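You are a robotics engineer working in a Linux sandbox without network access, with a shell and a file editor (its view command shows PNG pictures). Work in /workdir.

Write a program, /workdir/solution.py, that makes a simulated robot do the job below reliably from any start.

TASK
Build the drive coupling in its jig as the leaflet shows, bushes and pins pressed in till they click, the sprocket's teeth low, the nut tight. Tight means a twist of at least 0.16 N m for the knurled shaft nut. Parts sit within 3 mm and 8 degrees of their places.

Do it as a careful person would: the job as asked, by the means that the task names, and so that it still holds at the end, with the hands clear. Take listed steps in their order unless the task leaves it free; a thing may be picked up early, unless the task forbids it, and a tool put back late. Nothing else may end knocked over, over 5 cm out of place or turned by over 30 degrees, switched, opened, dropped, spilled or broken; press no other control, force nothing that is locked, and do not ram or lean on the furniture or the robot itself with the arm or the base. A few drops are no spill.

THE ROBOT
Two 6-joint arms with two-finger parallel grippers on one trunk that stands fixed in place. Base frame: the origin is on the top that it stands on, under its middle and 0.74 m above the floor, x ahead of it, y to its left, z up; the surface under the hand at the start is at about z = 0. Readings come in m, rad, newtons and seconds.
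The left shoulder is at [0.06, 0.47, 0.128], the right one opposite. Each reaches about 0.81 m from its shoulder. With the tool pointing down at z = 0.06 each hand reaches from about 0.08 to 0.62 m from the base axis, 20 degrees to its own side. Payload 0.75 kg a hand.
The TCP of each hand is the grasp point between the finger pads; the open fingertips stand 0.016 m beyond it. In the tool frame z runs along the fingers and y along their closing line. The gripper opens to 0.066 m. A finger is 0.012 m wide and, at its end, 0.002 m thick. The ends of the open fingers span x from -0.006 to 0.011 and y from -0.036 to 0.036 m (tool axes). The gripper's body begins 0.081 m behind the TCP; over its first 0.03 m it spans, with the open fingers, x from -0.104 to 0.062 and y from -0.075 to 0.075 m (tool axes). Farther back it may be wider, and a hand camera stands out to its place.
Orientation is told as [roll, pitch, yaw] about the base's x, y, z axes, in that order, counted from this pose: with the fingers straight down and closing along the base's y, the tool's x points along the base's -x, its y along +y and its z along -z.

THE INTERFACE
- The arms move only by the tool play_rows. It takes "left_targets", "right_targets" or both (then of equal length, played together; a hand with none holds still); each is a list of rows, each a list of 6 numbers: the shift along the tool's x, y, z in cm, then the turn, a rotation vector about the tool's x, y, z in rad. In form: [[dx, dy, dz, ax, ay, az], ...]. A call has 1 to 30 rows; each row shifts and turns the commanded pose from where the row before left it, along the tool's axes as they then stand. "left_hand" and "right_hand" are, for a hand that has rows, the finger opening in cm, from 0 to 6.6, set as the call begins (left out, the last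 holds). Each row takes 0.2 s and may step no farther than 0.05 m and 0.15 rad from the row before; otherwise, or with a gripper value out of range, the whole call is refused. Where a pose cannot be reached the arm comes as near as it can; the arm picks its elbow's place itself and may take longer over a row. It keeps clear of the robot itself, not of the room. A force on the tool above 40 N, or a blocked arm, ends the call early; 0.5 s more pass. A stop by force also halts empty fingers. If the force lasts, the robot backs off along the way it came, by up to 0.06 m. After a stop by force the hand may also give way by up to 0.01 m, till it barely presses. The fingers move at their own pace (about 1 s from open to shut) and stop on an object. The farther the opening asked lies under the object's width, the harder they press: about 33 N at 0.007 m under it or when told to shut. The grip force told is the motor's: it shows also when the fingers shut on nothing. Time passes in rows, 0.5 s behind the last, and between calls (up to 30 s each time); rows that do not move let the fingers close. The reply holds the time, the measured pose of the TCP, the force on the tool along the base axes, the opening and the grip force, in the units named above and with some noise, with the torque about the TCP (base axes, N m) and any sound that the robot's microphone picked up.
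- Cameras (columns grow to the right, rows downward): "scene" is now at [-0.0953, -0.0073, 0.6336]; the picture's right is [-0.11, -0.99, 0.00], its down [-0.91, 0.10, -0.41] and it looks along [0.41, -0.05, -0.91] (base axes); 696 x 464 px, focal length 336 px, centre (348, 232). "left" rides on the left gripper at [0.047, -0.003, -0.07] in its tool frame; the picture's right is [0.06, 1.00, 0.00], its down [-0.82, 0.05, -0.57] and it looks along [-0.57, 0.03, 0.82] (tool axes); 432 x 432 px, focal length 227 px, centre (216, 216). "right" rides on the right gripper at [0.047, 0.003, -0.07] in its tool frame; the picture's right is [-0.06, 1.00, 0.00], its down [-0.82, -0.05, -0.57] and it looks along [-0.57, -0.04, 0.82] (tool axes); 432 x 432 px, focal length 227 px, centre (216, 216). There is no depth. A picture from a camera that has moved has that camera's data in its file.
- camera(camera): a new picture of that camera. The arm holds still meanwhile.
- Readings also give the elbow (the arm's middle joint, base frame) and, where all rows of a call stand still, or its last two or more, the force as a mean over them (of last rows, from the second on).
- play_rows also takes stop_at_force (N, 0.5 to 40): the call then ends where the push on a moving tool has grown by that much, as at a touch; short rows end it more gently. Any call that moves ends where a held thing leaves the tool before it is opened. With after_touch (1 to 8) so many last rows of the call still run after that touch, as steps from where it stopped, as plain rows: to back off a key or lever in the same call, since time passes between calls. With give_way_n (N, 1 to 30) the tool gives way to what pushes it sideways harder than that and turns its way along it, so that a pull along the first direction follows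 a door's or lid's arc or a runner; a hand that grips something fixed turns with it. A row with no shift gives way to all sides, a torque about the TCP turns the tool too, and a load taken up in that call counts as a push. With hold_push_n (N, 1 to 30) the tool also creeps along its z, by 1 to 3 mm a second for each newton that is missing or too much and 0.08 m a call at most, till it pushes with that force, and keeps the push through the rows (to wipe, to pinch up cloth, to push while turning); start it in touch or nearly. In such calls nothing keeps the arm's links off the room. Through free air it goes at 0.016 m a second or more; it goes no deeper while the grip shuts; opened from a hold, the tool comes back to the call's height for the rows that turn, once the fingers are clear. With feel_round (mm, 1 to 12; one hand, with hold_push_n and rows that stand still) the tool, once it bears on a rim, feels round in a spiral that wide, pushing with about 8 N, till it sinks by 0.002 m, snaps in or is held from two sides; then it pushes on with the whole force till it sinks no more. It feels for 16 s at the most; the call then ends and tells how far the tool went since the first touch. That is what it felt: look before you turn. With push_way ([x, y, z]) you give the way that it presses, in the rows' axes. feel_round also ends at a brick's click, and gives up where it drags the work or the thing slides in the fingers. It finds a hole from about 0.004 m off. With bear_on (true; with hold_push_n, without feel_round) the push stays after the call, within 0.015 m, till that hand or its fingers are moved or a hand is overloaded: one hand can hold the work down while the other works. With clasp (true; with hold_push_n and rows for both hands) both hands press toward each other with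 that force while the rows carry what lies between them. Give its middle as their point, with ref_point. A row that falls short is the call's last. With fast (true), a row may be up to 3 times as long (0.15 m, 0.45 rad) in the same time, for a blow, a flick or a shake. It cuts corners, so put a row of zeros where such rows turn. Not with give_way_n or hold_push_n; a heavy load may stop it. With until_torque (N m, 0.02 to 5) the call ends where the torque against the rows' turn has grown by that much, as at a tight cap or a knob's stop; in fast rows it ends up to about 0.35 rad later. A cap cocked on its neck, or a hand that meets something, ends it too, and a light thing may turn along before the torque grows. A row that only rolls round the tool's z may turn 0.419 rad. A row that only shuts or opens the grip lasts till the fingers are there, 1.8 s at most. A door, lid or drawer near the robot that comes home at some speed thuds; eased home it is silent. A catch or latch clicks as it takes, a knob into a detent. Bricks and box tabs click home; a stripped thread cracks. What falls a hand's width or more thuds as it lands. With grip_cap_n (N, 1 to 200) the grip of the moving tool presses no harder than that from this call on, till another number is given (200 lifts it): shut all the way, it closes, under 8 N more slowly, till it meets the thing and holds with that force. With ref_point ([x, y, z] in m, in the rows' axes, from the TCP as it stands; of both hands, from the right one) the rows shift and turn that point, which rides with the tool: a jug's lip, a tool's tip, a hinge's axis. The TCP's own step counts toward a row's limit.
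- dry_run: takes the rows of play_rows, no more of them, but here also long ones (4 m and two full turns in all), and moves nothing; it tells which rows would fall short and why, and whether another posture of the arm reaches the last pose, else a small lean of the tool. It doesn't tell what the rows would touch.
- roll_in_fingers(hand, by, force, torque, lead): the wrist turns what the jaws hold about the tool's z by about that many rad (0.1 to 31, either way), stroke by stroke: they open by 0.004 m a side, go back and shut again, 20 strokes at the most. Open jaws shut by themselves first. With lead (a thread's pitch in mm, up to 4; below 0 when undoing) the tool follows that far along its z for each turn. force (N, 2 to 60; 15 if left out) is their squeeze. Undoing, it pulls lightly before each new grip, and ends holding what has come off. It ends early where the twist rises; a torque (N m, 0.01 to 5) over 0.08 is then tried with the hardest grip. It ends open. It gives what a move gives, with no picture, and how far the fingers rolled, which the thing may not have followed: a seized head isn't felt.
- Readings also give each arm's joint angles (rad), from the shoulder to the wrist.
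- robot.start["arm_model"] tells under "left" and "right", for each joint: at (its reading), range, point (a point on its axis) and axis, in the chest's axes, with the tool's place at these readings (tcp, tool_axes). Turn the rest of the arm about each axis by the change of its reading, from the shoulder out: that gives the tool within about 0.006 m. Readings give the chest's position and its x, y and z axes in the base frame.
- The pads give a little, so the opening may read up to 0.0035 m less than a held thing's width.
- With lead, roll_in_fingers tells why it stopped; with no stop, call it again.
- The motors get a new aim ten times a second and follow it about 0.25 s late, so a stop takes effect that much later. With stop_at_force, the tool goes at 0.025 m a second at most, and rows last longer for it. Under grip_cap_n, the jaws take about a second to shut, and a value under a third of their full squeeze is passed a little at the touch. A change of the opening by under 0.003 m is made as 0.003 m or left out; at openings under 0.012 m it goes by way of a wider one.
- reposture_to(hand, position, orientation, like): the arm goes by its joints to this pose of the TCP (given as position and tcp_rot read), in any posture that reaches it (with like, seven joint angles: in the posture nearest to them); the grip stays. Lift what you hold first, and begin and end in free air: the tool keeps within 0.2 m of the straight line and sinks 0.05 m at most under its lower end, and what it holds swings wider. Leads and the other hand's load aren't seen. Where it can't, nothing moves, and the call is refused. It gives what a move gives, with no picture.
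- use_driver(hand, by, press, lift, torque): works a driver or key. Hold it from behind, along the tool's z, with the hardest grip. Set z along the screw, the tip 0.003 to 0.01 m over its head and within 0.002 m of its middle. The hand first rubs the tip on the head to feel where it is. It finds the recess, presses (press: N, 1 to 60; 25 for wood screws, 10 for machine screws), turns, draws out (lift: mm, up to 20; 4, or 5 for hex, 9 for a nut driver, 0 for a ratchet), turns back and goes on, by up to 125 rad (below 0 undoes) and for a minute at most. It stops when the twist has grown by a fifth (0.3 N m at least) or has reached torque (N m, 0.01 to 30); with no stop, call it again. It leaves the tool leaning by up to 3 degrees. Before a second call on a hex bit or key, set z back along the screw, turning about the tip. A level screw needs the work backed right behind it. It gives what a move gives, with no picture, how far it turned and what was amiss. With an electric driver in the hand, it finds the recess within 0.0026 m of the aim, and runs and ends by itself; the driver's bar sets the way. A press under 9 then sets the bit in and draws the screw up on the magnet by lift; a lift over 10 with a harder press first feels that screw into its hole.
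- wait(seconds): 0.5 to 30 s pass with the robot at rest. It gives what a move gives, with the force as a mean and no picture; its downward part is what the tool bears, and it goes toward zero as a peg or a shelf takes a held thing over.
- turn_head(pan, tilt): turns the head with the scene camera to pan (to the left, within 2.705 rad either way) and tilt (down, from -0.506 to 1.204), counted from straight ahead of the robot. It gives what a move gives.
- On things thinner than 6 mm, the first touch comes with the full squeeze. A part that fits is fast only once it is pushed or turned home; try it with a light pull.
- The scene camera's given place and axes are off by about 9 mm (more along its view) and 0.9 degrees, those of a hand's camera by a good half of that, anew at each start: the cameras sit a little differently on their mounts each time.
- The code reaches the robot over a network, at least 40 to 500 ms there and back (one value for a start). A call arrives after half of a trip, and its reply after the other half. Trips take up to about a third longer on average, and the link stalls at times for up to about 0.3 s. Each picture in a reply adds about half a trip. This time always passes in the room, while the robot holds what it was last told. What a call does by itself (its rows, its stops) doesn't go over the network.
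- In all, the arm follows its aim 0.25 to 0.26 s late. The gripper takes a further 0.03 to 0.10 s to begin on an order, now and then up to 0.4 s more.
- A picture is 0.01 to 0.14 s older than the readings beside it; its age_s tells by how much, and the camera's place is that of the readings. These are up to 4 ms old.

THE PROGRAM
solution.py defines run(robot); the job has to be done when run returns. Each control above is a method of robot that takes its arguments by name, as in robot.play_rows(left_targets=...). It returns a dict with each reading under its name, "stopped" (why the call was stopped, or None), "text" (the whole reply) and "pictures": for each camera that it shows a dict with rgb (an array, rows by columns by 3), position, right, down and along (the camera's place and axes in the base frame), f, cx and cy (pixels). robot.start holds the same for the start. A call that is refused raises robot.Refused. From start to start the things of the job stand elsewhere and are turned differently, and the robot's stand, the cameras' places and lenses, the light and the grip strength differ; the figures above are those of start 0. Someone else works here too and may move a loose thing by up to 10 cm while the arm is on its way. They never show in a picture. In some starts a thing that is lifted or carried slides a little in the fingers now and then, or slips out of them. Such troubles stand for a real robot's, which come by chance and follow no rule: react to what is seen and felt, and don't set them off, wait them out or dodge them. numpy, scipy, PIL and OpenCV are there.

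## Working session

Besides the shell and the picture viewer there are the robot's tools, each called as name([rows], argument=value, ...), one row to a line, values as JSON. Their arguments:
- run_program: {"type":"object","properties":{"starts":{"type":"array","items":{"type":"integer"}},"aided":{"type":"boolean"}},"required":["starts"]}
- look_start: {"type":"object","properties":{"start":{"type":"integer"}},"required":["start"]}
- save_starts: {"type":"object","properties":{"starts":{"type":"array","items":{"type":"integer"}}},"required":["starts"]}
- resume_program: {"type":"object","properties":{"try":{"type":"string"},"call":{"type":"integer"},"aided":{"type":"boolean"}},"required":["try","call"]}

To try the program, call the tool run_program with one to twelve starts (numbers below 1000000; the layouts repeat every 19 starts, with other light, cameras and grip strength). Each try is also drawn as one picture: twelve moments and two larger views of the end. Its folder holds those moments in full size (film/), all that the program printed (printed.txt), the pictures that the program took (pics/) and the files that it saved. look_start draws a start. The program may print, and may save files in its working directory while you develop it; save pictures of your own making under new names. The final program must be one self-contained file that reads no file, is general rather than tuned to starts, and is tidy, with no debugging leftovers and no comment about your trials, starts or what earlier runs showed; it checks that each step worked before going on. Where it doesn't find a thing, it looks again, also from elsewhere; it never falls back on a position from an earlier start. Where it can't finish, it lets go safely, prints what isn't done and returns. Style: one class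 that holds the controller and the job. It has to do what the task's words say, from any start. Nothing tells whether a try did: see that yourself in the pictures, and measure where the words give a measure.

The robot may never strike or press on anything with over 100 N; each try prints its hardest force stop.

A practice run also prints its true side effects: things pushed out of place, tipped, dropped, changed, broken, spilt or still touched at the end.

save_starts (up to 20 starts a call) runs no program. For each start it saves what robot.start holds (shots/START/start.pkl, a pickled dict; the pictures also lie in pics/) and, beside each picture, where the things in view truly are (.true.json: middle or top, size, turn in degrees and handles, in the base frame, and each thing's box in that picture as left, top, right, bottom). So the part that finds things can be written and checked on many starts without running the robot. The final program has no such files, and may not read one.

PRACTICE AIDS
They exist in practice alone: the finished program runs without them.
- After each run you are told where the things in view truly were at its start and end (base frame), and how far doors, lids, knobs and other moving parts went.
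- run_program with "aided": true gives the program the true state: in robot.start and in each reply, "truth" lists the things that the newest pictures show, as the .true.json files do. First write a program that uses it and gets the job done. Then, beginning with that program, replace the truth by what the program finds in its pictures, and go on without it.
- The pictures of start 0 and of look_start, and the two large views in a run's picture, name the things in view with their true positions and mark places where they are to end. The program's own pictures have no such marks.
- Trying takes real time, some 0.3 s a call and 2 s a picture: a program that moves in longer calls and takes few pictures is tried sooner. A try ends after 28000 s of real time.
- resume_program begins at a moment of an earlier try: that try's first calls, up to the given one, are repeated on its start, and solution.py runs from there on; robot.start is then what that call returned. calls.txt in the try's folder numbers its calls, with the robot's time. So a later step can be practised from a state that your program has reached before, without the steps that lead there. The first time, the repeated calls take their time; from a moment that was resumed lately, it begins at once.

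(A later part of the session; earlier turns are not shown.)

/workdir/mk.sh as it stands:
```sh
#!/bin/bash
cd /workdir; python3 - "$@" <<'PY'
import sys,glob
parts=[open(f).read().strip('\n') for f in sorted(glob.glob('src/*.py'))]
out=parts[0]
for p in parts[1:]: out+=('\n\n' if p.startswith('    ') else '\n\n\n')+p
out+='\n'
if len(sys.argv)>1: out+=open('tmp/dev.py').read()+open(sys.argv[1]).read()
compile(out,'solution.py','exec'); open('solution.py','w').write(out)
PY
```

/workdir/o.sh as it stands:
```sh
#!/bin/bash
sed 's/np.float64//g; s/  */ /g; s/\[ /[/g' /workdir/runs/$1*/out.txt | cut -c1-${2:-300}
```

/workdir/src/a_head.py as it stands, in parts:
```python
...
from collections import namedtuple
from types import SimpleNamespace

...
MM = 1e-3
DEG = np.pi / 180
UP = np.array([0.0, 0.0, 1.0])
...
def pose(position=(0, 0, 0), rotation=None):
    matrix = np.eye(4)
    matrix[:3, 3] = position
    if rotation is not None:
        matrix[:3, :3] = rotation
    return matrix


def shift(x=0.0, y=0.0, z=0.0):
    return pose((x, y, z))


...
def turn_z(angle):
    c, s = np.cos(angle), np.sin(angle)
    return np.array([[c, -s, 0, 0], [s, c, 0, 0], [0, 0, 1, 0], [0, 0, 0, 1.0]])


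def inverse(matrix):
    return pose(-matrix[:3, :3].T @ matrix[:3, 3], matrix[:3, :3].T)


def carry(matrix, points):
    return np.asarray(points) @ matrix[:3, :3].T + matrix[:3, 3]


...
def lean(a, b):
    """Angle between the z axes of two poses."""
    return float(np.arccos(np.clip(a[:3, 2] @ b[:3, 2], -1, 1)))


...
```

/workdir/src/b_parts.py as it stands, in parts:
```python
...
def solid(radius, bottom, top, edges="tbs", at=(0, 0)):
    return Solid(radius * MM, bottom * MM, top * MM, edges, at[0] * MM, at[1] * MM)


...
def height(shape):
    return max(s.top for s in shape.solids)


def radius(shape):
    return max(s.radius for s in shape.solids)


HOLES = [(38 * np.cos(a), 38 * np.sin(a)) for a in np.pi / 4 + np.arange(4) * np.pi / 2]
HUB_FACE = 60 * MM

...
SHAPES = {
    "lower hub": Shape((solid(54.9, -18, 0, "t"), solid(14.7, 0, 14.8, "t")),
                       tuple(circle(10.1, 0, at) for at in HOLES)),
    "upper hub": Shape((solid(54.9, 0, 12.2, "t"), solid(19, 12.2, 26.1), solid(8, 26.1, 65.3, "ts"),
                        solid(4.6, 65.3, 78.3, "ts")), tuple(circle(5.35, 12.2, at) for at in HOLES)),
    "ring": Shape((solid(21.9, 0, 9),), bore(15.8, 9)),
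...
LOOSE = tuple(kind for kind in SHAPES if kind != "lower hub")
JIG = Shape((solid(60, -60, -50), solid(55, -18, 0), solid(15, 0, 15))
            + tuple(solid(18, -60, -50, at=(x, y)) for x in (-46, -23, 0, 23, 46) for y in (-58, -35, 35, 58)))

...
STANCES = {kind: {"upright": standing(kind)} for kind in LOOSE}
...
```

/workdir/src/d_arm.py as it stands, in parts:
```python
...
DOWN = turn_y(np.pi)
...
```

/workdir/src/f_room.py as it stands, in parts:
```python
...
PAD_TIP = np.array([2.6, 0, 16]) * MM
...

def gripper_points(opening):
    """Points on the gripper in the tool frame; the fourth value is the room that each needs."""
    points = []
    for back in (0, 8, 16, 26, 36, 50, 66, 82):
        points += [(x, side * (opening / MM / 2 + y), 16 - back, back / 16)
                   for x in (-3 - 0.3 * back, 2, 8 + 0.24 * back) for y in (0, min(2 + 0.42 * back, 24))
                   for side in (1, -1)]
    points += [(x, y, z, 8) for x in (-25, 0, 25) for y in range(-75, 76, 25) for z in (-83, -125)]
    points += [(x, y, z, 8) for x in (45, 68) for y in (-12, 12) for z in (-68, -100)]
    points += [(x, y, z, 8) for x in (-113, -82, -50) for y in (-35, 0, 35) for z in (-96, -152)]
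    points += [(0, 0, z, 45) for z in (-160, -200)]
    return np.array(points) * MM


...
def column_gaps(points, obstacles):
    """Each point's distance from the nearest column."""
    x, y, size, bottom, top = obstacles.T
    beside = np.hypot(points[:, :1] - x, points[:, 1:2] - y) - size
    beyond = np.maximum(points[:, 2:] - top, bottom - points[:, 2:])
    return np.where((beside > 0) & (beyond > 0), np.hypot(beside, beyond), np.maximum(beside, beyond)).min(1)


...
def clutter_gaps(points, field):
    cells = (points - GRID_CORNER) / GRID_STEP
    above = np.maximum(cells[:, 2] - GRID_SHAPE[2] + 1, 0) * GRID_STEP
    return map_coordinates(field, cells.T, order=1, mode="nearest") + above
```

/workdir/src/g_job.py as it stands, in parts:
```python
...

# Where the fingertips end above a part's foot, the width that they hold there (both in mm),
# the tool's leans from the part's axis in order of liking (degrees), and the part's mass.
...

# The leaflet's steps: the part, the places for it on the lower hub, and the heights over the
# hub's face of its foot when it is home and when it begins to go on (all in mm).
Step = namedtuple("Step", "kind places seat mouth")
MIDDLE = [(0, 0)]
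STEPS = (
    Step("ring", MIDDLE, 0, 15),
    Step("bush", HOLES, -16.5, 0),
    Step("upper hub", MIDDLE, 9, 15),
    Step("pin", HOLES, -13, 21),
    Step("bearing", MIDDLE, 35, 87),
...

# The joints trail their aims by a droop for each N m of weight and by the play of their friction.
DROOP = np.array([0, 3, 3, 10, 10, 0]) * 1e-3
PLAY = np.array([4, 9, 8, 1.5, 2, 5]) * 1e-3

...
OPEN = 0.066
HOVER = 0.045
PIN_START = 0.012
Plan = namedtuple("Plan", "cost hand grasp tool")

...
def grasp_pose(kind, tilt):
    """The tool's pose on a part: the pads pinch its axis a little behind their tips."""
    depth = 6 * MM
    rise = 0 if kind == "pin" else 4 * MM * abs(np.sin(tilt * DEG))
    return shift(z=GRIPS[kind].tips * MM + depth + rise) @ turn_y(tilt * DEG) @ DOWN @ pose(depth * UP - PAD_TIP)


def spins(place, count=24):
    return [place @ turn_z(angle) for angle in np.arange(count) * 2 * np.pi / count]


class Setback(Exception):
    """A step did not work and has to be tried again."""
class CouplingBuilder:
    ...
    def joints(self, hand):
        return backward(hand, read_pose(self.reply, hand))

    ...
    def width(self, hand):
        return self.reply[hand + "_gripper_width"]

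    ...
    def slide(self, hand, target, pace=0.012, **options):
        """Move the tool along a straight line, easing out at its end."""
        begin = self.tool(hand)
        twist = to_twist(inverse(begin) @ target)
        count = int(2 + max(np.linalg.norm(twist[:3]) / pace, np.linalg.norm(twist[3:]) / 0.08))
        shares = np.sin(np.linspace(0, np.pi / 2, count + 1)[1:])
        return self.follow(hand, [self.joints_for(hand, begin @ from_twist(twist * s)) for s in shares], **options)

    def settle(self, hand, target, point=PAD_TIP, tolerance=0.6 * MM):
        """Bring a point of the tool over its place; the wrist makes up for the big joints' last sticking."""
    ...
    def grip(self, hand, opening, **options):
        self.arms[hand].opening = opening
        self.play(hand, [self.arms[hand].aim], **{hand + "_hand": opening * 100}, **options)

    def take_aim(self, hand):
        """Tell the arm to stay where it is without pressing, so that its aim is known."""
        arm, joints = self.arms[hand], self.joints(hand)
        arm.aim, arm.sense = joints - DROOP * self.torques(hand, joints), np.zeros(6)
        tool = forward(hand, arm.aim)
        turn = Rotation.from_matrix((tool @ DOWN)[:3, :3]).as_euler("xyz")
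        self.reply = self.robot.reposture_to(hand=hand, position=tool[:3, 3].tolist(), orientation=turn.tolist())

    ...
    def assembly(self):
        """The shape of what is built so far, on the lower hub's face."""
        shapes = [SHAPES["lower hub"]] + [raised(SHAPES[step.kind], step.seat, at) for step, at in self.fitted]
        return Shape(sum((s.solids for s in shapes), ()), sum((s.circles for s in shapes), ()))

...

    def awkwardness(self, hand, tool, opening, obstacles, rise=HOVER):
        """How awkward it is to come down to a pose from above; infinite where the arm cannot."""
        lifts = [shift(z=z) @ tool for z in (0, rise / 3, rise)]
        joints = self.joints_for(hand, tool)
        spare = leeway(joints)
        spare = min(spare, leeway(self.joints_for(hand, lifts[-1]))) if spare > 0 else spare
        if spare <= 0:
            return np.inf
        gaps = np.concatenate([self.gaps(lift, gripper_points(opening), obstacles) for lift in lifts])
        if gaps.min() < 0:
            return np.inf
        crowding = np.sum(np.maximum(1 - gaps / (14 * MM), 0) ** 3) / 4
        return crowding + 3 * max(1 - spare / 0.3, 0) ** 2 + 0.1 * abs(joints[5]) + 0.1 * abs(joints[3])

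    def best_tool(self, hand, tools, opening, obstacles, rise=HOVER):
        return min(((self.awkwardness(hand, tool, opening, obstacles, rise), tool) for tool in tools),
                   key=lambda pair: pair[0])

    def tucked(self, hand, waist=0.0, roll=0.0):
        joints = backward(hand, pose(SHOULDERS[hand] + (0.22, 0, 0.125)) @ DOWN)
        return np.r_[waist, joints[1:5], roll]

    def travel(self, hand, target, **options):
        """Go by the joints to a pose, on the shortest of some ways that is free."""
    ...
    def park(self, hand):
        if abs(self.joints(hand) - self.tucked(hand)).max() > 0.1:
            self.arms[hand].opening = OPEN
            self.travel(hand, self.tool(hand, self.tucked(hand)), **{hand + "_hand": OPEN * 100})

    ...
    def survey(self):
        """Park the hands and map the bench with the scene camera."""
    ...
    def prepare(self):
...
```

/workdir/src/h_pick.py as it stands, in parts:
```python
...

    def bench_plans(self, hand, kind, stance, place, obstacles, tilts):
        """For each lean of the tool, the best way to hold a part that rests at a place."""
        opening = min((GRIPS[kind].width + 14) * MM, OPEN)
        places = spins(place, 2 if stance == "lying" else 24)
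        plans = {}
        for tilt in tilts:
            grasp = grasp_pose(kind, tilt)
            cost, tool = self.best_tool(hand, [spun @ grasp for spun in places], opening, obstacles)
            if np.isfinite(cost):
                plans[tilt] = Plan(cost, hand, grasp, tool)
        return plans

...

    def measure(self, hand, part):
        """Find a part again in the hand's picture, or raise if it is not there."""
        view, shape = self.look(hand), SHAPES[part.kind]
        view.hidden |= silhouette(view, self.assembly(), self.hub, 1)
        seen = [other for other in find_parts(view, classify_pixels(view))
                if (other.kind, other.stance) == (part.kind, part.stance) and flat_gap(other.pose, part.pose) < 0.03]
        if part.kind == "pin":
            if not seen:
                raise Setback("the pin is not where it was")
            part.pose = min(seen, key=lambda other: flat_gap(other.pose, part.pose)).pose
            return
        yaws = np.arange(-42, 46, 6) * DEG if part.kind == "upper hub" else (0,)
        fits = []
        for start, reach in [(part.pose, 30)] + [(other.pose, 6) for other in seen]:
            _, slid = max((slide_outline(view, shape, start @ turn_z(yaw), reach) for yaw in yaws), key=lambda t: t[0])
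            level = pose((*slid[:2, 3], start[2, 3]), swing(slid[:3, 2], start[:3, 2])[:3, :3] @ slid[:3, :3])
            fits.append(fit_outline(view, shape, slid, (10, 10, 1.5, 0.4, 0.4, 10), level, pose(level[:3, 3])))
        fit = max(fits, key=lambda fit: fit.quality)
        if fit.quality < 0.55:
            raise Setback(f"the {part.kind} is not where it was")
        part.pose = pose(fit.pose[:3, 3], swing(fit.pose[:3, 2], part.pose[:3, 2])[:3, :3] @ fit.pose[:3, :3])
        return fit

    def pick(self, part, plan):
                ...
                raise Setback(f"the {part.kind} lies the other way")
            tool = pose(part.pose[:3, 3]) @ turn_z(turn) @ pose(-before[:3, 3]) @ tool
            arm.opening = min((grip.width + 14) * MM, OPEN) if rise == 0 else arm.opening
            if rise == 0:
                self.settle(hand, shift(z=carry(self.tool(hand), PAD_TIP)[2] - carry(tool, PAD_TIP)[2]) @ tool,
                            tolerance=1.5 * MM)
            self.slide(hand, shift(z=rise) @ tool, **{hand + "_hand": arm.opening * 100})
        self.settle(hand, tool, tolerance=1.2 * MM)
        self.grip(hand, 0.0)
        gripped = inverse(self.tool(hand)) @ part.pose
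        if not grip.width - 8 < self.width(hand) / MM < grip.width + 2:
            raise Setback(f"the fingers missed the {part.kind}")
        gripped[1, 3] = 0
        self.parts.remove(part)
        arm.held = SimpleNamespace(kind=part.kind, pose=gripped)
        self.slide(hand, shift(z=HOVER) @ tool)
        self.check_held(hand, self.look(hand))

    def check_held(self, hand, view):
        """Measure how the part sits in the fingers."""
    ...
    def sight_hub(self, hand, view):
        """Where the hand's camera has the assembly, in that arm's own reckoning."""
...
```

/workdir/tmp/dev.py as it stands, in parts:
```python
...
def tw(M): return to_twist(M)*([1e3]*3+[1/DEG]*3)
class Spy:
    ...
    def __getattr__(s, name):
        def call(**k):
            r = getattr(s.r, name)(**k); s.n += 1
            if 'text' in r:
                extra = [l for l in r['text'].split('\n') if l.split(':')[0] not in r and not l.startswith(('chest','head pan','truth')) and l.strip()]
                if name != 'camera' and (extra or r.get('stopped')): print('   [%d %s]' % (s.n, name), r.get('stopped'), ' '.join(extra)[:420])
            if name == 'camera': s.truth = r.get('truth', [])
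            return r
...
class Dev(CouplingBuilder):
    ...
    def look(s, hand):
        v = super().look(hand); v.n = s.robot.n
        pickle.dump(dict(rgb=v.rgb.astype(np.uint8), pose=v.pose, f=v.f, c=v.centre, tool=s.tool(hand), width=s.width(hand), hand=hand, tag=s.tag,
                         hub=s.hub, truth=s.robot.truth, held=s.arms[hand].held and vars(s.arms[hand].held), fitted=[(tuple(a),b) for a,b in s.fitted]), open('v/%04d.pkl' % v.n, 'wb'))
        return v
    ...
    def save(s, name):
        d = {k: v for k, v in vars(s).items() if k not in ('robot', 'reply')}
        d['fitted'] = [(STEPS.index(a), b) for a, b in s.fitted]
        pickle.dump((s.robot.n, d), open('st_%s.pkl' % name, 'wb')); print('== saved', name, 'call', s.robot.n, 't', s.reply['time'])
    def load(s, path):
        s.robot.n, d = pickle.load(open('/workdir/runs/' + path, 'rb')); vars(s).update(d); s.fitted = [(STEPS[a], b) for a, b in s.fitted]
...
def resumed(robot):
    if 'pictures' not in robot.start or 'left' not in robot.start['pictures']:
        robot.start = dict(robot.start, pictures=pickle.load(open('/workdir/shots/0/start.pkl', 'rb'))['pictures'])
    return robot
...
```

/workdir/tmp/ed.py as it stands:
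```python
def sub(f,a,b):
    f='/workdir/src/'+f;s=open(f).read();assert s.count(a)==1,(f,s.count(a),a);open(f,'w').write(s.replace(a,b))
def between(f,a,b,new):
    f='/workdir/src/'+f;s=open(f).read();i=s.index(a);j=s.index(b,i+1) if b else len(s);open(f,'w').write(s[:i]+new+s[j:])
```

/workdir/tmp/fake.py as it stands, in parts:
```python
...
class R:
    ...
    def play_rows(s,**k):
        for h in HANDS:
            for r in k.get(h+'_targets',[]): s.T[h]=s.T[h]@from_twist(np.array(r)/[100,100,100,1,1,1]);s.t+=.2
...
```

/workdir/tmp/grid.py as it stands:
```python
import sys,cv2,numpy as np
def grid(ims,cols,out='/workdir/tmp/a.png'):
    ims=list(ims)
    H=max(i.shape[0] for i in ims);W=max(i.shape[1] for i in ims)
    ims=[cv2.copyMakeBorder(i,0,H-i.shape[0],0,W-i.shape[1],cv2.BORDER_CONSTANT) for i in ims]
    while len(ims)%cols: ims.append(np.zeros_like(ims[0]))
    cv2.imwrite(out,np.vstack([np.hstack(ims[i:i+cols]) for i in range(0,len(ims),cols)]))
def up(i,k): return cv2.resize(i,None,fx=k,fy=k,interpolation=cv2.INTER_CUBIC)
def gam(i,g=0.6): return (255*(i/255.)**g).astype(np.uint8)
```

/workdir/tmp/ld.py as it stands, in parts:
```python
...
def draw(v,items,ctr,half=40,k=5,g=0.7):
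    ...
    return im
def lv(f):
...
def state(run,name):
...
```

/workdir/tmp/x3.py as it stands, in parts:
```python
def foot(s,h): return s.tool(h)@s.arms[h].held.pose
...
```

```bash
cd /workdir; sed -n '38,66p' runs/012_start0/calls.txt | tr '\n' '|'; echo; sed -n '38,66p' runs/013_start0/calls.txt | tr '\n' '|'; wc -l runs/012_start0/calls.txt; ls runs/013_start0/film
```

```text
38 110.8 s camera|39 115.1 s play_rows|40 115.2 s camera|41 115.4 s camera|42 122.7 s play_rows|43 126.1 s play_rows|44 126.2 s camera|45 128.0 s play_rows|46 128.1 s camera|47 129.4 s play_rows|48 130.5 s play_rows|49 132.2 s play_rows|50 133.8 s play_rows|51 133.9 s camera|52 140.2 s play_rows|53 140.3 s camera|54 141.4 s play_rows|55 142.4 s play_rows|56 144.0 s play_rows|57 145.6 s play_rows|58 148.2 s play_rows|59 148.3 s camera|60 149.2 s reposture_to|61 150.2 s play_rows|62 151.6 s play_rows|63 151.7 s camera|64 156.7 s play_rows|65 156.8 s camera|66 165.0 s play_rows|
38 110.8 s camera|39 115.1 s play_rows|40 115.2 s camera|41 115.4 s camera|42 122.7 s play_rows|43 126.1 s play_rows|44 126.2 s camera|45 128.0 s play_rows|46 128.1 s camera|47 129.4 s play_rows|48 130.5 s play_rows|49 132.2 s play_rows|50 134.0 s play_rows|51 134.1 s camera|52 140.4 s play_rows|53 140.5 s camera|54 141.6 s play_rows|55 142.6 s play_rows|56 144.2 s play_rows|57 145.8 s play_rows|58 148.4 s play_rows|59 148.5 s camera|60 149.4 s reposture_to|61 150.8 s play_rows|62 152.2 s play_rows|63 152.3 s camera|82 runs/012_start0/calls.txt
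00_115s.png
01_115s.png
02_123s.png
03_123s.png
04_129s.png
05_129s.png
06_140s.png
07_140s.png
08_148s.png
09_148s.png
10_152s.png
11_152s.png
```

```bash
cd /workdir; ls runs/013_start0/pics | tail -8 | tr '\n' ' '; ls runs/012_start0/pics | grep png | tr '\n' ' '; ls -a runs/012_start0
```

```text
085_left.json 085_left.png 057_scene.png 058_scene.png 062_left.png 064_left.png 070_left.png 073_left.png 080_left.png 084_left.png 087_scene.png 089_left.png 092_left.png 099_scene.png 101_left.png 104_left.png .
..
calls.txt
film
film.png
fits.pkl
out.txt
pics
printed.txt
solution.py
st_p0.pkl
v
```

```bash
cd /workdir; ls runs/013_start0/pics | grep png| tr '\n' ' '; cat > tmp/sv.py <<'EOF'
# show saved views with their fits: run, call numbers
exec(open('/workdir/tmp/ld.py').read())
run=glob.glob('/workdir/runs/'+sys.argv[1]+'*')[0];FT=pickle.load(open(run+'/fits.pkl','rb')) if glob.glob(run+'/fits.pkl') else [];ims=[]
half=int(sys.argv[2])
for n in map(int,sys.argv[3:]):
    v=lv(run+'/v/%04d.pkl'%n);s=CouplingBuilder.__new__(CouplingBuilder);s.fitted=[(Step(*a),b) for a,b in v.d.fitted]
    it=[(SHAPES[k] if k else s.assembly(),P) for m,nm,k,P in FT if m==n]
    ims.append(draw(v,it,(216,200),half,200/half))
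grid(ims,min(4,len(ims)))
EOF
python3 tmp/sv.py 012 130 51 53 63 69
```

```text
085_left.png 
```

View /workdir/tmp/a.png

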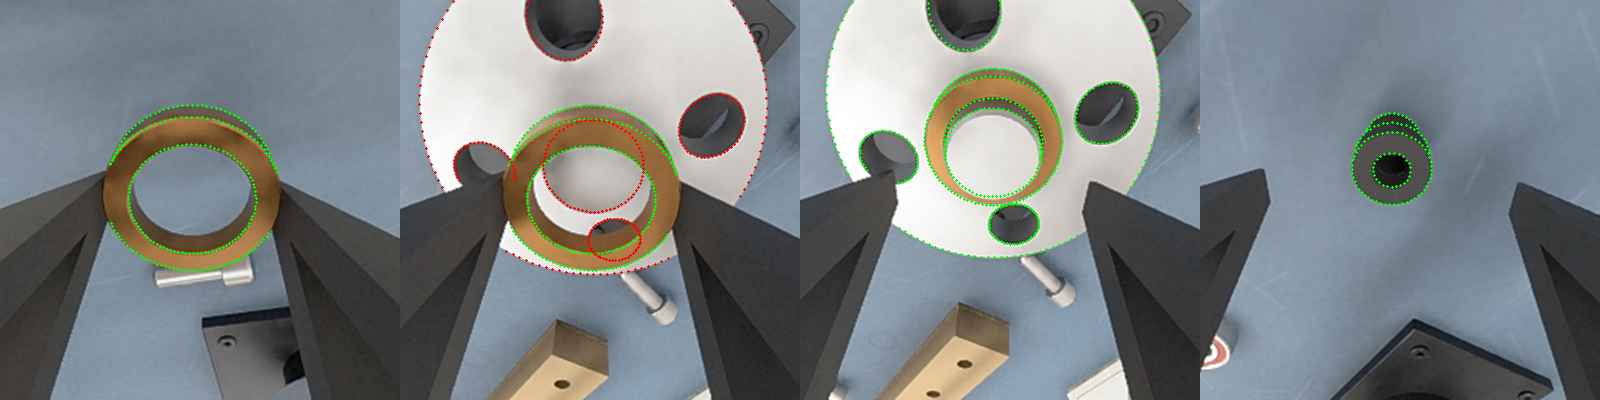

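```bash
cd /workdir; python3 - <<'EOF'
exec(open('/workdir/tmp/ed.py').read())
sub('b_parts.py','HUB_FACE = 60 * MM','HUB_FACE = 59 * MM')
sub('b_parts.py','solid(60, -60, -50), solid(55, -18, 0)','solid(60, -59, -49), solid(55, -18, 0)')
sub('b_parts.py','solid(18, -60, -50,','solid(18, -59, -49,')
sub('g_job.py','\nPIN_START = 0.012','')
between('g_job.py','# Where the fingertips end','# The leaflet','''# Where the fingertips end above a part's foot and the width that they hold there (in mm), the
# part's mass, and the tool's leans from the part's axis at the jig (in degrees, with their costs).
Grip = namedtuple("Grip", "tips width mass leans")
UPRIGHT = {0: 0, 15: 5, -15: 5}
GRIPS = {
    "ring": Grip(1, 44, 0.06, UPRIGHT),
    "bush": Grip(16.5, 24, 0.01, UPRIGHT),
    "upper hub": Grip(30, 16, 0.4, UPRIGHT),
    "pin": Grip(34.5, 17, 0.04, {54: 0, 62: 1, 48: 1}),
    "bearing": Grip(1, 35, 0.05, UPRIGHT),
    "collar": Grip(1.5, 25, 0.03, UPRIGHT),
    "sprocket": Grip(6.5, 30, 0.08, UPRIGHT),
    "nut": Grip(4, 28, 0.06, {0: 0}),
}
BENCH_LEANS = {"upright": {0: 0, 15: 1, -15: 1, 28: 2, -28: 2}, "lying": {84: 0, 69: 1, 99: 1, 54: 2, 114: 2}}

''')
between('g_job.py','# The leaflet','MIDDLE =','''# The leaflet's steps: the part, its places on the lower hub, the heights over the hub's face of
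# its foot when it is home and when it begins to go on (all in mm), and the push that seats it.
Step = namedtuple("Step", "kind places seat mouth push")
''')
between('g_job.py','    Step("ring"',')\n\n# The joints trail','''    Step("ring", MIDDLE, 0, 15, 6),
    Step("bush", HOLES, -16.5, 0, 25),
    Step("upper hub", MIDDLE, 9, 15, 8),
    Step("pin", HOLES, -13, 21, 25),
    Step("bearing", MIDDLE, 35, 87, 8),
    Step("collar", MIDDLE, 46, 87, 6),
    Step("sprocket", MIDDLE, 60, 87, 6),
    Step("nut", MIDDLE, 76, 87, 5),
''')
between('h_pick.py','    def bench_plans','    def measure','''    def bench_plan(self, hand, part, place, tilt):
        """The best way to hold a part, with this lean of the tool, where it rests at a place."""
        grasp, opening = grasp_pose(part.kind, tilt), min((GRIPS[part.kind].width + 14) * MM, OPEN)
        tools = [spun @ grasp for spun in spins(place, 2 if part.stance == "lying" else 24)]
        cost, tool = self.best_tool(hand, tools, opening, self.obstacles(but=part))
        return Plan(cost, hand, grasp, tool)

    def seat(self, step, at):
        return self.hub @ shift(at[0] * MM, at[1] * MM, step.seat * MM)

    def seat_plan(self, hand, step, grasp):
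        """The best way to bring a part that is held so to one of its free places, and that place."""
        opening, obstacles = (GRIPS[step.kind].width + 7) * MM, self.obstacles()
        plans = []
        for at in self.free_places(step):
            tools = [seat @ grasp for seat in spins(self.seat(step, at), 4 if step.kind == "upper hub" else 24)]
            cost, tool = self.best_tool(hand, tools, opening, obstacles, (step.mouth - step.seat + 12) * MM, 2 * MM)
            plans.append((Plan(cost, hand, grasp, tool), at))
        return min(plans, key=lambda pair: pair[0].cost)

    def free_places(self, step):
        return [at for at in step.places if (step, at) not in self.fitted]

    def free_spots(self, part):
        """Places on the bench with room around them, where both arms may reach."""
        spots = np.array([(x, y, 0.02) for x in np.arange(0.08, 0.46, 0.04) for y in np.arange(-0.3, 0.31, 0.04)])
        room = np.minimum(column_gaps(spots, self.obstacles(but=part)), clutter_gaps(spots, self.clutter))
        room -= max(radius(SHAPES[part.kind]), 0.025)
        return [shift(*spots[i, :2]) for i in np.argsort(0.3 * abs(spots[:, 1]) - np.minimum(room, 0.06)) if room[i] > 0.02]

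    def choose(self, step):
        """A part for this step, how to take it, and how to set it down first if it cannot go straight on."""
        onward = {(hand, tilt): cost + self.seat_plan(hand, step, grasp_pose(step.kind, tilt))[0].cost
                  for hand in HANDS for tilt, cost in GRIPS[step.kind].leans.items()}
        onward = {key: cost for key, cost in onward.items() if np.isfinite(cost)}
        parts = sorted((part for part in self.parts if part.kind == step.kind), key=lambda part: -part.overlap)

        def straight_on(part, place):
            plans = [(self.bench_plan(hand, part, place, tilt), cost) for (hand, tilt), cost in onward.items()]
            return min(((plan.cost + cost, plan) for plan, cost in plans), key=lambda pair: pair[0],
                       default=(np.inf, None))

        options = [(*straight_on(part, part.pose), None, part) for part in parts[:len(self.free_places(step))]]
        for part in parts:
            if min(option[0] for option in options) < DETOUR + 2:
                break
            takes = [(self.bench_plan(hand, part, part.pose, tilt), tilt, cost)
                     for hand in HANDS for tilt, cost in BENCH_LEANS[part.stance].items()]
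            takes = sorted((take for take in takes if np.isfinite(take[0].cost)), key=lambda t: t[0].cost + t[2])[:3]
            for spot in self.free_spots(part)[:25] if takes else ():
                for place in spins(spot, 12 if part.stance == "lying" else 1):
                    place = place @ STANCES[part.kind][part.stance]
                    then = straight_on(part, place)[0]
                    for take, tilt, cost in takes if np.isfinite(then) else ():
                        put = self.bench_plan(take.hand, part, place, tilt)
                        options.append((DETOUR + take.cost + cost + put.cost + then, take, put, part))
        cost, take, put, part = min(options, key=lambda option: option[0], default=(np.inf, None, None, None))
        if not np.isfinite(cost):
            raise Setback(f"no {step.kind} is in sight and in reach")
        return part, take, put

''')
sub('g_job.py','HOVER = 0.045','HOVER = 0.045\nDETOUR = 4')
sub('g_job.py','def awkwardness(self, hand, tool, opening, obstacles, rise=HOVER):','def awkwardness(self, hand, tool, opening, obstacles, rise=HOVER, sink=0.0):')
sub('g_job.py','for z in (0, rise / 3, rise)]','for z in (sink, rise / 3, rise)]')
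sub('g_job.py','def best_tool(self, hand, tools, opening, obstacles, rise=HOVER):\n        return min(((self.awkwardness(hand, tool, opening, obstacles, rise), tool) for tool in tools),\n                   key=lambda pair: pair[0])','def best_tool(self, hand, tools, *limits):\n        return min(((self.awkwardness(hand, tool, *limits), tool) for tool in tools), key=lambda pair: pair[0])')
sub('f_room.py','def gripper_points','@lru_cache\ndef gripper_points')
sub('a_head.py','from types','from functools import lru_cache\nfrom types')
EOF
cat > src/i_fit.py <<'EOF'
    def let_go(self, hand):
        arm = self.arms[hand]
        kind, arm.held = arm.held.kind, None
        self.take_aim(hand)
        self.grip(hand, (GRIPS[kind].width + 7) * MM)

    def set_down(self, plan):
        hand = plan.hand
        tool = plan.tool @ inverse(plan.grasp) @ grasp_turn(self.arms[hand].held.pose, plan.grasp)
        self.travel(hand, shift(z=0.025) @ tool)
        self.slide(hand, shift(z=-1.5 * MM) @ tool, pace=0.006)
        self.let_go(hand)
        self.slide(hand, shift(z=HOVER) @ tool)

    # ------------------------------------------------------------ fitting

    def push(self, hand, force, rows=6, **options):
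        way = self.tool(hand)[:3, :3].T @ -UP
        self.reply = self.robot.play_rows(**{hand + "_targets": [[0.0] * 6] * rows}, hold_push_n=force,
                                          push_way=way.tolist(), **options)
        return "click" in self.reply["text"]

    def insert(self, hand, step):
        """Bring the held part over its place and down into it."""
        held, depth = self.arms[hand].held, (step.mouth - step.seat) * MM
        plan, at = self.seat_plan(hand, step, inverse(held.pose))
        if not np.isfinite(plan.cost):
            raise Setback(f"the {step.kind} cannot be brought to its place as it is held")
        on_hub = inverse(self.hub) @ plan.tool @ held.pose
        self.travel(hand, shift(z=depth + 0.011) @ plan.tool)
        view = self.look(hand)
        self.check_held(hand, view)
        fit = self.sight_hub(hand, view)
        seat = (fit.pose if fit.quality > 0.5 and step.kind != "upper hub" else self.hub) @ on_hub
        self.seat_now = seat
        tool = seat @ inverse(held.pose)

        def rise():
            return (inverse(seat) @ self.tool(hand) @ held.pose)[2, 3]

        self.slide(hand, shift(z=depth + 0.004) @ tool)
        self.settle(hand, shift(z=depth + 0.003) @ tool, held.pose[:3, 3])
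        self.slide(hand, shift(z=depth - 0.008) @ tool, pace=0.003)
        if rise() > depth - 0.003:
            self.push(hand, 8, feel_round=3)
        elif step.kind != "nut":
            self.slide(hand, tool, pace=0.005)
        if step.kind == "nut":
            self.tighten(hand)
        else:
            self.push(hand, step.push, 10)
        self.look(hand)
        self.let_go(hand)
        self.slide(hand, shift(z=0.035) @ self.tool(hand))
        self.fitted.append((step, at))
        self.sight_hub(hand, self.look(hand))

    def tighten(self, hand):
        for _ in range(4):
            self.reply = self.robot.roll_in_fingers(hand=hand, by=25, force=25, torque=0.25, lead=1.5)
            self.look(hand)
            if "twist" in self.reply["text"]:
                break

    def attempt(self, step):
        self.survey()
        part, take, put = self.choose(step)
        self.pick(part, take)
        if put:
            self.set_down(put)
        else:
            self.insert(take.hand, step)

    def recover(self):
        for hand, arm in self.arms.items():
            if abs(self.joints(hand) - self.tucked(hand)).max() > 0.1:
                self.take_aim(hand)
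                arm.held = None
                self.grip(hand, min(self.width(hand) + 0.012, OPEN))
                self.slide(hand, shift(z=0.03) @ self.tool(hand))

    def build(self):
        self.prepare()
        for step in STEPS:
            setbacks = 0
            while self.free_places(step):
                try:
                    self.attempt(step)
                except Setback as setback:
                    print(setback)
                    setbacks += 1
                    if setbacks > 3:
                        raise
                    self.recover()
        for hand in HANDS:
            self.park(hand)
EOF
python3 - <<'EOF'
exec(open('/workdir/tmp/ed.py').read())
sub('i_fit.py','''        tool = plan.tool @ inverse(plan.grasp) @ grasp_turn(self.arms[hand].held.pose, plan.grasp)
''','''        foot = plan.tool @ self.arms[hand].held.pose
        tool = shift(z=(plan.tool @ inverse(plan.grasp))[2, 3] - foot[2, 3]) @ plan.tool
''')
s=open('/workdir/tmp/dev.py').read()
s=s.replace("if 'pictures' not in robot.start or 'left' not in robot.start['pictures']:","if len(robot.start.get('pictures', ())) < 3:")
s+='''
def _log(name):
    base = getattr(CouplingBuilder, name)
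    def f(s, hand, *a, **k):
        r = base(s, hand, *a, **k); held = s.arms[hand].held
        if held and getattr(s, 'seat_now', None) is not None:
            print('  ', name, s.robot.n, 'foot', tw(inverse(s.seat_now) @ s.tool(hand) @ held.pose).round(1)[:5], 'F', s.reply[hand + '_wrist_force'], 'w', s.width(hand))
        return r
    setattr(Dev, name, f)
for _n in ('slide', 'settle', 'push'): _log(_n)
def _attempt(s, step):
    s.seat_now = None; s.tag = step.kind; CouplingBuilder.attempt(s, step); s.seat_now = None; s.save('%02d' % len(s.fitted))
def _choose(s, step):
    t = time.process_time(); part, take, put = r = CouplingBuilder.choose(s, step)
    print('##', step.kind, take.hand, 'cost %.1f' % take.cost, 'lean %.0f' % (lean(take.tool, DOWN) / DEG), part.pose[:2, 3], 'ov %.2f' % part.overlap, put and ('put', put.tool[:2, 3]), 'cpu %.1f' % (time.process_time() - t)); return r
Dev.attempt = _attempt; Dev.choose = _choose
'''
open('/workdir/tmp/dev.py','w').write(s)
EOF
cat > tmp/x4.py <<'EOF'
def run(robot):
    s = Dev(robot)
    try: s.build()
    except Exception: print(traceback.format_exc()[-700:])
EOF
./mk.sh tmp/x4.py; python3 - <<'EOF'
exec(open('/workdir/tmp/ld.py').read())
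import time
s=state('009_start9','cal');s.parts=[p for p in s.parts]
for step in STEPS:
    t=time.time()
    try:
        part,take,put=s.choose(step);print(step.kind,take.hand,round(take.cost,1),round(lean(take.tool,DOWN)/DEG),part.pose[:2,3],put and put.tool[:2,3],round(time.time()-t,1))
    except Setback as e: print(e)
    s.parts=[p for p in s.parts if p.kind!=step.kind];s.fitted+=[(step,a) for a in step.places]
EOF
```

```text
ring left 1.5 0 [0.08 0.12] None 0.3
bush left 0.0 0 [0.3  0.23] None 1.1
upper hub left 0.0 0 [0.23 0.46] None 0.2
pin right 0.9 0 [ 0.29 -0.17] [0.15 0.09] 9.6
bearing left 1.5 15 [ 0.26 -0.12] None 6.2
no collar is in sight and in reach
sprocket right 0.2 0 [ 0.43 -0.41] [ 0.2  -0.02] 5.9
nut right 0.6 0 [ 0.34 -0.3 ] [ 0.2  -0.02] 2.7
```

run_program(starts=[0], aided=true)

```text
start 0: the program ran to its end; ended at 222 s after 112 calls; force stops 0; side effects: dc bush0 is still touched; picture: runs/014_start0/film.png
truly, at the start (base frame, m): bronze thrust ring middle [0.465, 0.053, 0.005], turned -46.0 degrees; upper coupling hub middle [0.386, 0.205, 0.039], turned 179.0 degrees; ball bearing middle [0.175, 0.0, 0.006], turned 164.0 degrees; brass distance collar middle [0.106, -0.12, 0.007], turned -110.0 degrees; chain sprocket middle [0.265, -0.163, 0.008], turned 26.0 degrees; rubber bush middle [0.196, 0.239, 0.012], turned 93.0 degrees; drive pin middle [0.249, -0.271, 0.007], turned -180.0 degrees; rubber bush middle [0.211, 0.342, 0.012], turned 84.0 degrees; drive pin middle [0.401, -0.081, 0.007], turned 104.0 degrees; rubber bush middle [0.262, 0.311, 0.012], turned 134.0 degrees; drive pin middle [0.4, 0.062, 0.007], turned 35.0 degrees; rubber bush middle [0.201, 0.142, 0.012], turned 103.0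 degrees; drive pin middle [0.315, -0.294, 0.007], turned -137.0 degrees; knurled shaft nut middle [0.309, -0.442, 0.008], turned -56.0 degrees; pin block middle [0.39, -0.24, 0.015], turned -90.0 degrees; lower coupling hub middle [0.31, 0.0, 0.043], turned -90.0 degrees
truly, at the end (base frame, m): bronze thrust ring middle [0.31, 0.0, 0.063], turned 85.0 degrees; upper coupling hub middle [0.386, 0.205, 0.039], turned 179.0 degrees; ball bearing middle [0.175, 0.0, 0.006], turned 164.0 degrees; brass distance collar middle [0.106, -0.12, 0.007], turned -110.0 degrees; chain sprocket middle [0.265, -0.163, 0.008], turned 26.0 degrees; rubber bush middle [0.194, 0.237, 0.012], turned 87.0 degrees; drive pin middle [0.249, -0.271, 0.007], turned -180.0 degrees; rubber bush middle [0.211, 0.342, 0.012], turned 84.0 degrees; drive pin middle [0.401, -0.081, 0.007], turned 104.0 degrees; rubber bush middle [0.262, 0.311, 0.012], turned 134.0 degrees; drive pin middle [0.4, 0.062, 0.007], turned 35.0 degrees; rubber bush middle [0.201, 0.143, 0.012], turned 106.0 degrees; drive pin middle [0.315, -0.294, 0.007], turned -137.0 degrees; knurled shaft nut middle [0.309, -0.442, 0.008], turned -56.0 degrees; lower coupling hub middle [0.31, 0.0, 0.043], turned -90.0 degrees; pin block middle [0.39, -0.24, 0.015], turned -90.0 degrees
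```

```bash
cd /workdir; ./o.sh 014 330 | grep -v "^sight\|^mount\|^=="  | head -120
```

```text
## ring left cost 2.7 lean 0 [0.47 0.05] ov 0.85 None cpu 0.3
 measure 43 q 0.95 [-4.2 -3.4 0.8 0. 0. 0.6]
 measure 45 q 0.89 [-0.1 0.4 0.3 -0. -0. -0. ]
 grip 48 0.0 -> 0.0429 33.0 tip z 1.7
 check_held 50 q 0.82 [0. 0.3 0. 0.5 -1.4 -0. ]
 check_held 52 q 0.75 [0.4 -0.3 -0.6 -0.3 2.3 -0.1]
 sight_hub 52 q 0.88 [0.1 -0.1 -0.2 -0. -0.3 -0.1]
 slide 53 foot [0.4 -0.1 19.1 -0.3 -0.2] F [8.8, -17.1, 0.2] w 0.0429
 settle 53 foot [0.4 -0.1 19.1 -0.3 -0.2] F [8.8, -17.1, 0.2] w 0.0429
 slide 54 foot [0.5 -0.1 6.9 0.1 0.3] F [-1.1, 0.1, 1.2] w 0.0429
 slide 55 foot [-0.4 0.1 3.8 0.1 0.3] F [0.2, -1.1, 3.3] w 0.0429
 push 56 foot [-0.7 0.3 -0.3 0. 0.4] F [-2.3, 5.9, 8.0] w 0.0429
 grip 59 0.051000000000000004 -> 0.0509 0.1 tip z 58.8
 sight_hub 61 q 0.88 [0.1 0.1 -0.8 -0.2 -0.3 0.1]
## bush left cost 0.0 lean 0 [0.2 0.24] ov 0.91 None cpu 1.3
 measure 65 q 0.89 [2.3 -1.4 -0.5 -0. 0. 0.1]
 measure 67 q 0.85 [-0.2 0. -0. -0. -0. 0. ]
 grip 69 0.0 -> 0.0154 33.5 tip z 14.6
the fingers missed the bush
 grip 71 0.0274 -> 0.0274 0.1 tip z 14.6
## bush left cost 0.0 lean 0 [0.2 0.14] ov 0.89 None cpu 1.2
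 measure 76 q 0.87 [0.9 -0.2 -0.7 -0. -0. 0. ]
 measure 78 q 0.84 [0.3 -0.3 -0.1 -0. -0. -0. ]
 grip 86 0.0 -> 0.0156 33.0 tip z 17.1
the fingers missed the bush
 grip 88 0.0275 -> 0.0275 0.0 tip z 17.5
## bush left cost 0.0 lean 0 [0.2 0.24] ov 0.85 None cpu 1.2
 measure 93 q 0.89 [2.7 -1.4 -0.5 -0. 0. 0.2]
 measure 95 q 0.87 [-0.2 -0.4 0.5 -0. -0. -0.1]
 grip 97 0.0 -> 0.0157 32.9 tip z 15.1
the fingers missed the bush
 grip 99 0.0277 -> 0.0277 0.1 tip z 15.0
## bush left cost 0.0 lean 0 [0.2 0.24] ov 0.85 None cpu 1.2
 measure 104 q 0.89 [2. -1.5 -0.7 -0. -0. 0. ]
 measure 106 q 0.88 [0.1 -0.1 0.3 -0. -0. 0. ]
 grip 112 0.0 -> 0.0155 32.7 tip z 16.2
the fingers missed the bush
Traceback (most recent call last):
 File "solution.py", line 1320, in run
 try: s.build()
 ~~~~~~~^^
 File "solution.py", line 1231, in build
 self.attempt(step)
 ~~~~~~~~~~~~^^^^^^
 File "solution.py", line 1313, in _attempt
 s.seat_now = None; s.tag = step.kind; CouplingBuilder.attempt(s, step); s.seat_now = None; s.save('%02d' % len(s.fitted))
 ~~~~~~~~~~~~~~~~~~~~~~~^^^^^^^^^
 File "solution.py", line 1211, in attempt
 self.pick(part, take)
 ~~~~~~~~~^^^^^^^^^^^^
 File "solution.py", line 1114, in pick
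 raise Setback(f"the fingers missed the {part.kind}")
<run_path>.Setback: the fingers missed the bush
```

```bash
cd /workdir; python3 - <<'EOF'
exec(open('/workdir/tmp/ed.py').read())
sub('h_pick.py','self.grip(hand, 0.0)','self.grip(hand, SOFT_GRIP if part.kind == "bush" else 0.0)')
sub('h_pick.py','if not grip.width - 8 < self.width(hand) / MM < grip.width + 2:','if not grip.width - 5.5 < self.width(hand) / MM < grip.width + 2:')
sub('g_job.py','DETOUR = 4','DETOUR = 4\nSOFT_GRIP = 0.018')
sub('i_fit.py','''            self.push(hand, step.push, 10)
''','''            clicked = self.push(hand, min(step.push, 12 if step.kind == "bush" else 25), 10)
''')
sub('i_fit.py','''        self.sight_hub(hand, self.look(hand))

''','''        self.sight_hub(hand, self.look(hand))
        if len(step.places) > 1 and not clicked:
            self.press(hand, step, seat)
            self.sight_hub(hand, self.look(hand))

    def press(self, hand, step, seat):
        """Press a bush or a pin home with the fingertips."""
        opening, top = 0.014 if step.kind == "bush" else 0.004, height(SHAPES[step.kind])
        upright = pose(seat[:3, 3]) @ shift(z=top) @ DOWN @ pose(-PAD_TIP)
        tools = [pose(seat[:3, 3]) @ turn_z(yaw) @ pose(-seat[:3, 3]) @ upright for yaw in np.arange(24) * 15 * DEG]
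        cost, tool = self.best_tool(hand, tools, opening, self.obstacles(), 0.03, 3 * MM)
        self.travel(hand, shift(z=0.035) @ tool)
        self.grip(hand, opening)
        self.settle(hand, shift(z=0.03) @ tool)
        self.slide(hand, shift(z=0.012) @ tool)
        self.settle(hand, shift(z=0.012) @ tool)
        clicked = self.push(hand, step.push, 16)
        print("   pressed", clicked, ((carry(self.tool(hand), PAD_TIP) - carry(tool, PAD_TIP)) * 1e3), self.reply[hand + "_wrist_force"])
        self.take_aim(hand)
        self.slide(hand, shift(z=0.035) @ tool)
        self.grip(hand, 0.04)

''')
EOF
./mk.sh tmp/x4.py
```

```text
(no output)
```

run_program(starts=[0])

```text
start 0: the program ran to its end; ended at 282 s after 161 calls; force stops 0; side effects: dc bush2 is still touched; picture: runs/015_start0/film.png
truly, at the start (base frame, m): bronze thrust ring middle [0.465, 0.053, 0.005], turned -46.0 degrees; upper coupling hub middle [0.386, 0.205, 0.039], turned 179.0 degrees; ball bearing middle [0.175, 0.0, 0.006], turned 164.0 degrees; brass distance collar middle [0.106, -0.12, 0.007], turned -110.0 degrees; chain sprocket middle [0.265, -0.163, 0.008], turned 26.0 degrees; rubber bush middle [0.196, 0.239, 0.012], turned 93.0 degrees; drive pin middle [0.249, -0.271, 0.007], turned -180.0 degrees; rubber bush middle [0.211, 0.342, 0.012], turned 84.0 degrees; drive pin middle [0.401, -0.081, 0.007], turned 104.0 degrees; rubber bush middle [0.262, 0.311, 0.012], turned 134.0 degrees; drive pin middle [0.4, 0.062, 0.007], turned 35.0 degrees; rubber bush middle [0.201, 0.142, 0.012], turned 103.0 degrees; drive pin middle [0.315, -0.294, 0.007], turned -137.0 degrees; knurled shaft nut middle [0.309, -0.442, 0.008], turned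 -56.0 degrees; pin block middle [0.39, -0.24, 0.015], turned -90.0 degrees; lower coupling hub middle [0.31, 0.0, 0.043], turned -90.0 degrees
truly, at the end (base frame, m): bronze thrust ring middle [0.31, 0.0, 0.063], turned 92.0 degrees; upper coupling hub middle [0.386, 0.205, 0.039], turned 179.0 degrees; ball bearing middle [0.175, 0.0, 0.006], turned 164.0 degrees; brass distance collar middle [0.106, -0.12, 0.007], turned -110.0 degrees; chain sprocket middle [0.265, -0.163, 0.008], turned 26.0 degrees; rubber bush middle [0.281, 0.025, 0.054], turned 96.0 degrees; drive pin middle [0.249, -0.271, 0.007], turned -180.0 degrees; rubber bush middle [0.211, 0.342, 0.012], turned 84.0 degrees; drive pin middle [0.401, -0.081, 0.007], turned 104.0 degrees; rubber bush middle [0.262, 0.311, 0.012], turned 134.0 degrees; drive pin middle [0.4, 0.062, 0.007], turned 35.0 degrees; rubber bush middle [0.285, -0.029, 0.054], turned 34.0 degrees; drive pin middle [0.315, -0.294, 0.007], turned -137.0 degrees; knurled shaft nut middle [0.309, -0.442, 0.008], turned -56.0 degrees; lower coupling hub middle [0.31, 0.0, 0.043], turned -86.0 degrees; pin block middle [0.39, -0.24, 0.015], turned -90.0 degrees
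```

```bash
cd /workdir; ./o.sh 015 330 | grep -v "^sight\|^mount\|^==\|measure"  | tail -n +12 | head -150
```

```text
 sight_hub 74 q 0.88 [-0.1 0. -0.6 -0.3 -0.3 -0. ]
## bush left cost 0.0 lean 0 [0.2 0.24] ov 0.91 None cpu 1.2
 grip 82 0.018 -> 0.02 8.9 tip z 15.5
 check_held 84 q 0.53 [-1.1 -0.5 1. 0. 0. 0.4]
 check_held 86 q 0.48 [0.1 -0.2 0.2 0. 0.2 0.2]
 sight_hub 86 q 0.88 [0.1 0.1 0.1 -0. -0.1 0.1]
 slide 87 foot [0.4 -1.3 23.2 -0.2 -0.2] F [1.9, -2.2, 4.4] w 0.0199
 settle 89 foot [-0.5 0.1 19.4 0.3 -0.1] F [-4.3, 8.8, -1.9] w 0.0199
 slide 90 foot [0.9 -1.1 11.6 -0.4 -0.1] F [0.7, -2.3, 3.1] w 0.0199
 slide 91 foot [0.2 -1.2 0.4 -0.2 -0.1] F [1.4, -4.2, 2.6] w 0.0224
 push 92 foot [0.4 -1.2 -0.8 -0.6 -0.3] F [0.8, -2.5, 15.0] w 0.0227
 grip 95 0.031 -> 0.0307 0.1 tip z 58.5
 sight_hub 97 q 0.88 [-0. -0.1 -0.1 0. -0.2 0.3]
 grip 99 0.014 -> 0.0138 0.1 tip z 105.7
 pressed False [2.66 -3.03 -0.06] [-2.7, 4.1, 28.6]
 grip 111 0.04 -> 0.0397 0.1 tip z 103.3
 sight_hub 112 q 0.91 [0.5 -0.4 -0.4 -0.1 -0.2 0.4]
## bush left cost 0.0 lean 0 [0.2 0.14] ov 0.89 None cpu 0.9
 grip 120 0.018 -> 0.0201 8.1 tip z 14.8
 check_held 122 q 0.55 [-1.3 -0.4 1. 0.2 -0.2 0. ]
 check_held 124 q 0.49 [0.2 -0.1 -0.3 -0.1 0.3 0.1]
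 sight_hub 124 q 0.83 [0.2 0.1 -0.3 -0.4 -0.1 1. ]
 slide 125 foot [0.5 0.3 24.4 0. -0.4] F [1.8, -4.4, 3.7] w 0.0206
 settle 127 foot [0.5 0.3 18.5 -0. -0. ] F [-0.4, 1.4, -5.4] w 0.0227
 slide 128 foot [1.3 -0.6 12.6 0.1 -0.5] F [4.4, -10.6, 8.3] w 0.0226
 slide 129 foot [2.2 -3. 10.6 0. -1.3] F [0.2, -4.4, 12.1] w 0.0226
 push 130 foot [1.4 -2.5 -0.7 0. -1. ] F [1.0, -7.6, 14.4] w 0.0226
 grip 133 0.031 -> 0.0306 0.1 tip z 59.1
 sight_hub 135 q 0.77 [0.5 0.1 -0.4 -0.4 -0.1 0.8]
 grip 137 0.014 -> 0.0136 0.0 tip z 102.6
 pressed False [0.65 -2.34 -0.22] [-1.3, -0.5, 29.0]
 grip 152 0.04 -> 0.0396 0.1 tip z 105.6
 sight_hub 153 q 0.89 [-0.2 -0.2 -0.2 -0.1 -0.5 4. ]
## bush left cost 0.0 lean 0 [0.26 0.31] ov 0.88 None cpu 0.6
 grip 161 0.018 -> 0.02 8.3 tip z 16.1
olution.py", line 1341, in run
 try: s.build()
 ~~~~~~~^^
 File "solution.py", line 1252, in build
 self.attempt(step)
 ~~~~~~~~~~~~^^^^^^
 File "solution.py", line 1334, in _attempt
 s.seat_now = None; s.tag = step.kind; CouplingBuilder.attempt(s, step); s.seat_now = None; s.save('%02d' % len(s.fitted))
 ~~~~~~~~~~~~~~~~~~~~~~~^^^^^^^^^
 File "solution.py", line 1232, in attempt
 self.pick(part, take)
 ~~~~~~~~~^^^^^^^^^^^^
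 File "solution.py", line 1117, in pick
 self.parts.remove(part)
 ~~~~~~~~~~~~~~~~~^^^^^^
ValueError: The truth value of an array with more than one element is ambiguous. Use a.any() or a.all()
```

```bash
cd /workdir; grep -i -c "click\|sound" runs/015_start0/calls.txt runs/015_start0/printed.txt; python3 tmp/sv.py 015 100 84 86 93 112; python3 - <<'EOF'
import pickle
r=pickle.load(open('/workdir/shots/0/start.pkl','rb'));print(list(r))
s=open('/workdir/tmp/dev.py').read()
s=s.replace("if l.split(':')[0] not in r and not","if (l.split(':')[0] not in r or not l.startswith(('left_','right_','time'))) and not")
open('/workdir/tmp/dev.py','w').write(s)
EOF
```

```text
runs/015_start0/calls.txt:0
runs/015_start0/printed.txt:0
['stopped', 'text', 'time', 'left_position', 'left_tcp_rot', 'left_wrist_force', 'left_wrist_torque', 'left_gripper_width', 'left_grasp_force', 'left_joint angles', 'left_elbow', 'right_position', 'right_tcp_rot', 'right_wrist_force', 'right_wrist_torque', 'right_gripper_width', 'right_grasp_force', 'right_joint angles', 'right_elbow', 'chest position', 'chest axes', 'head pan, tilt', 'pictures', 'arm_model']
```

View /workdir/tmp/a.png

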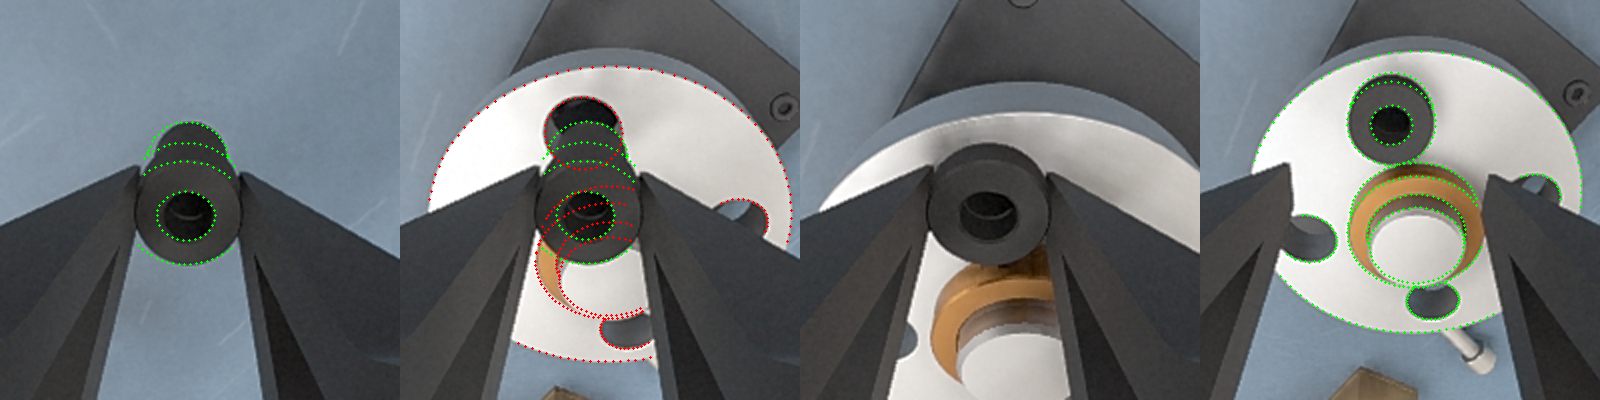

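```bash
cd /workdir; python3 - <<'EOF'
exec(open('/workdir/tmp/ed.py').read())
sub('h_pick.py','self.parts.remove(part)','self.parts = [other for other in self.parts if other is not part]')
sub('g_job.py','SOFT_GRIP = 0.018','SOFT_GRIP = 0.0195')
EOF
./mk.sh tmp/x4.py
```

```text
(no output)
```

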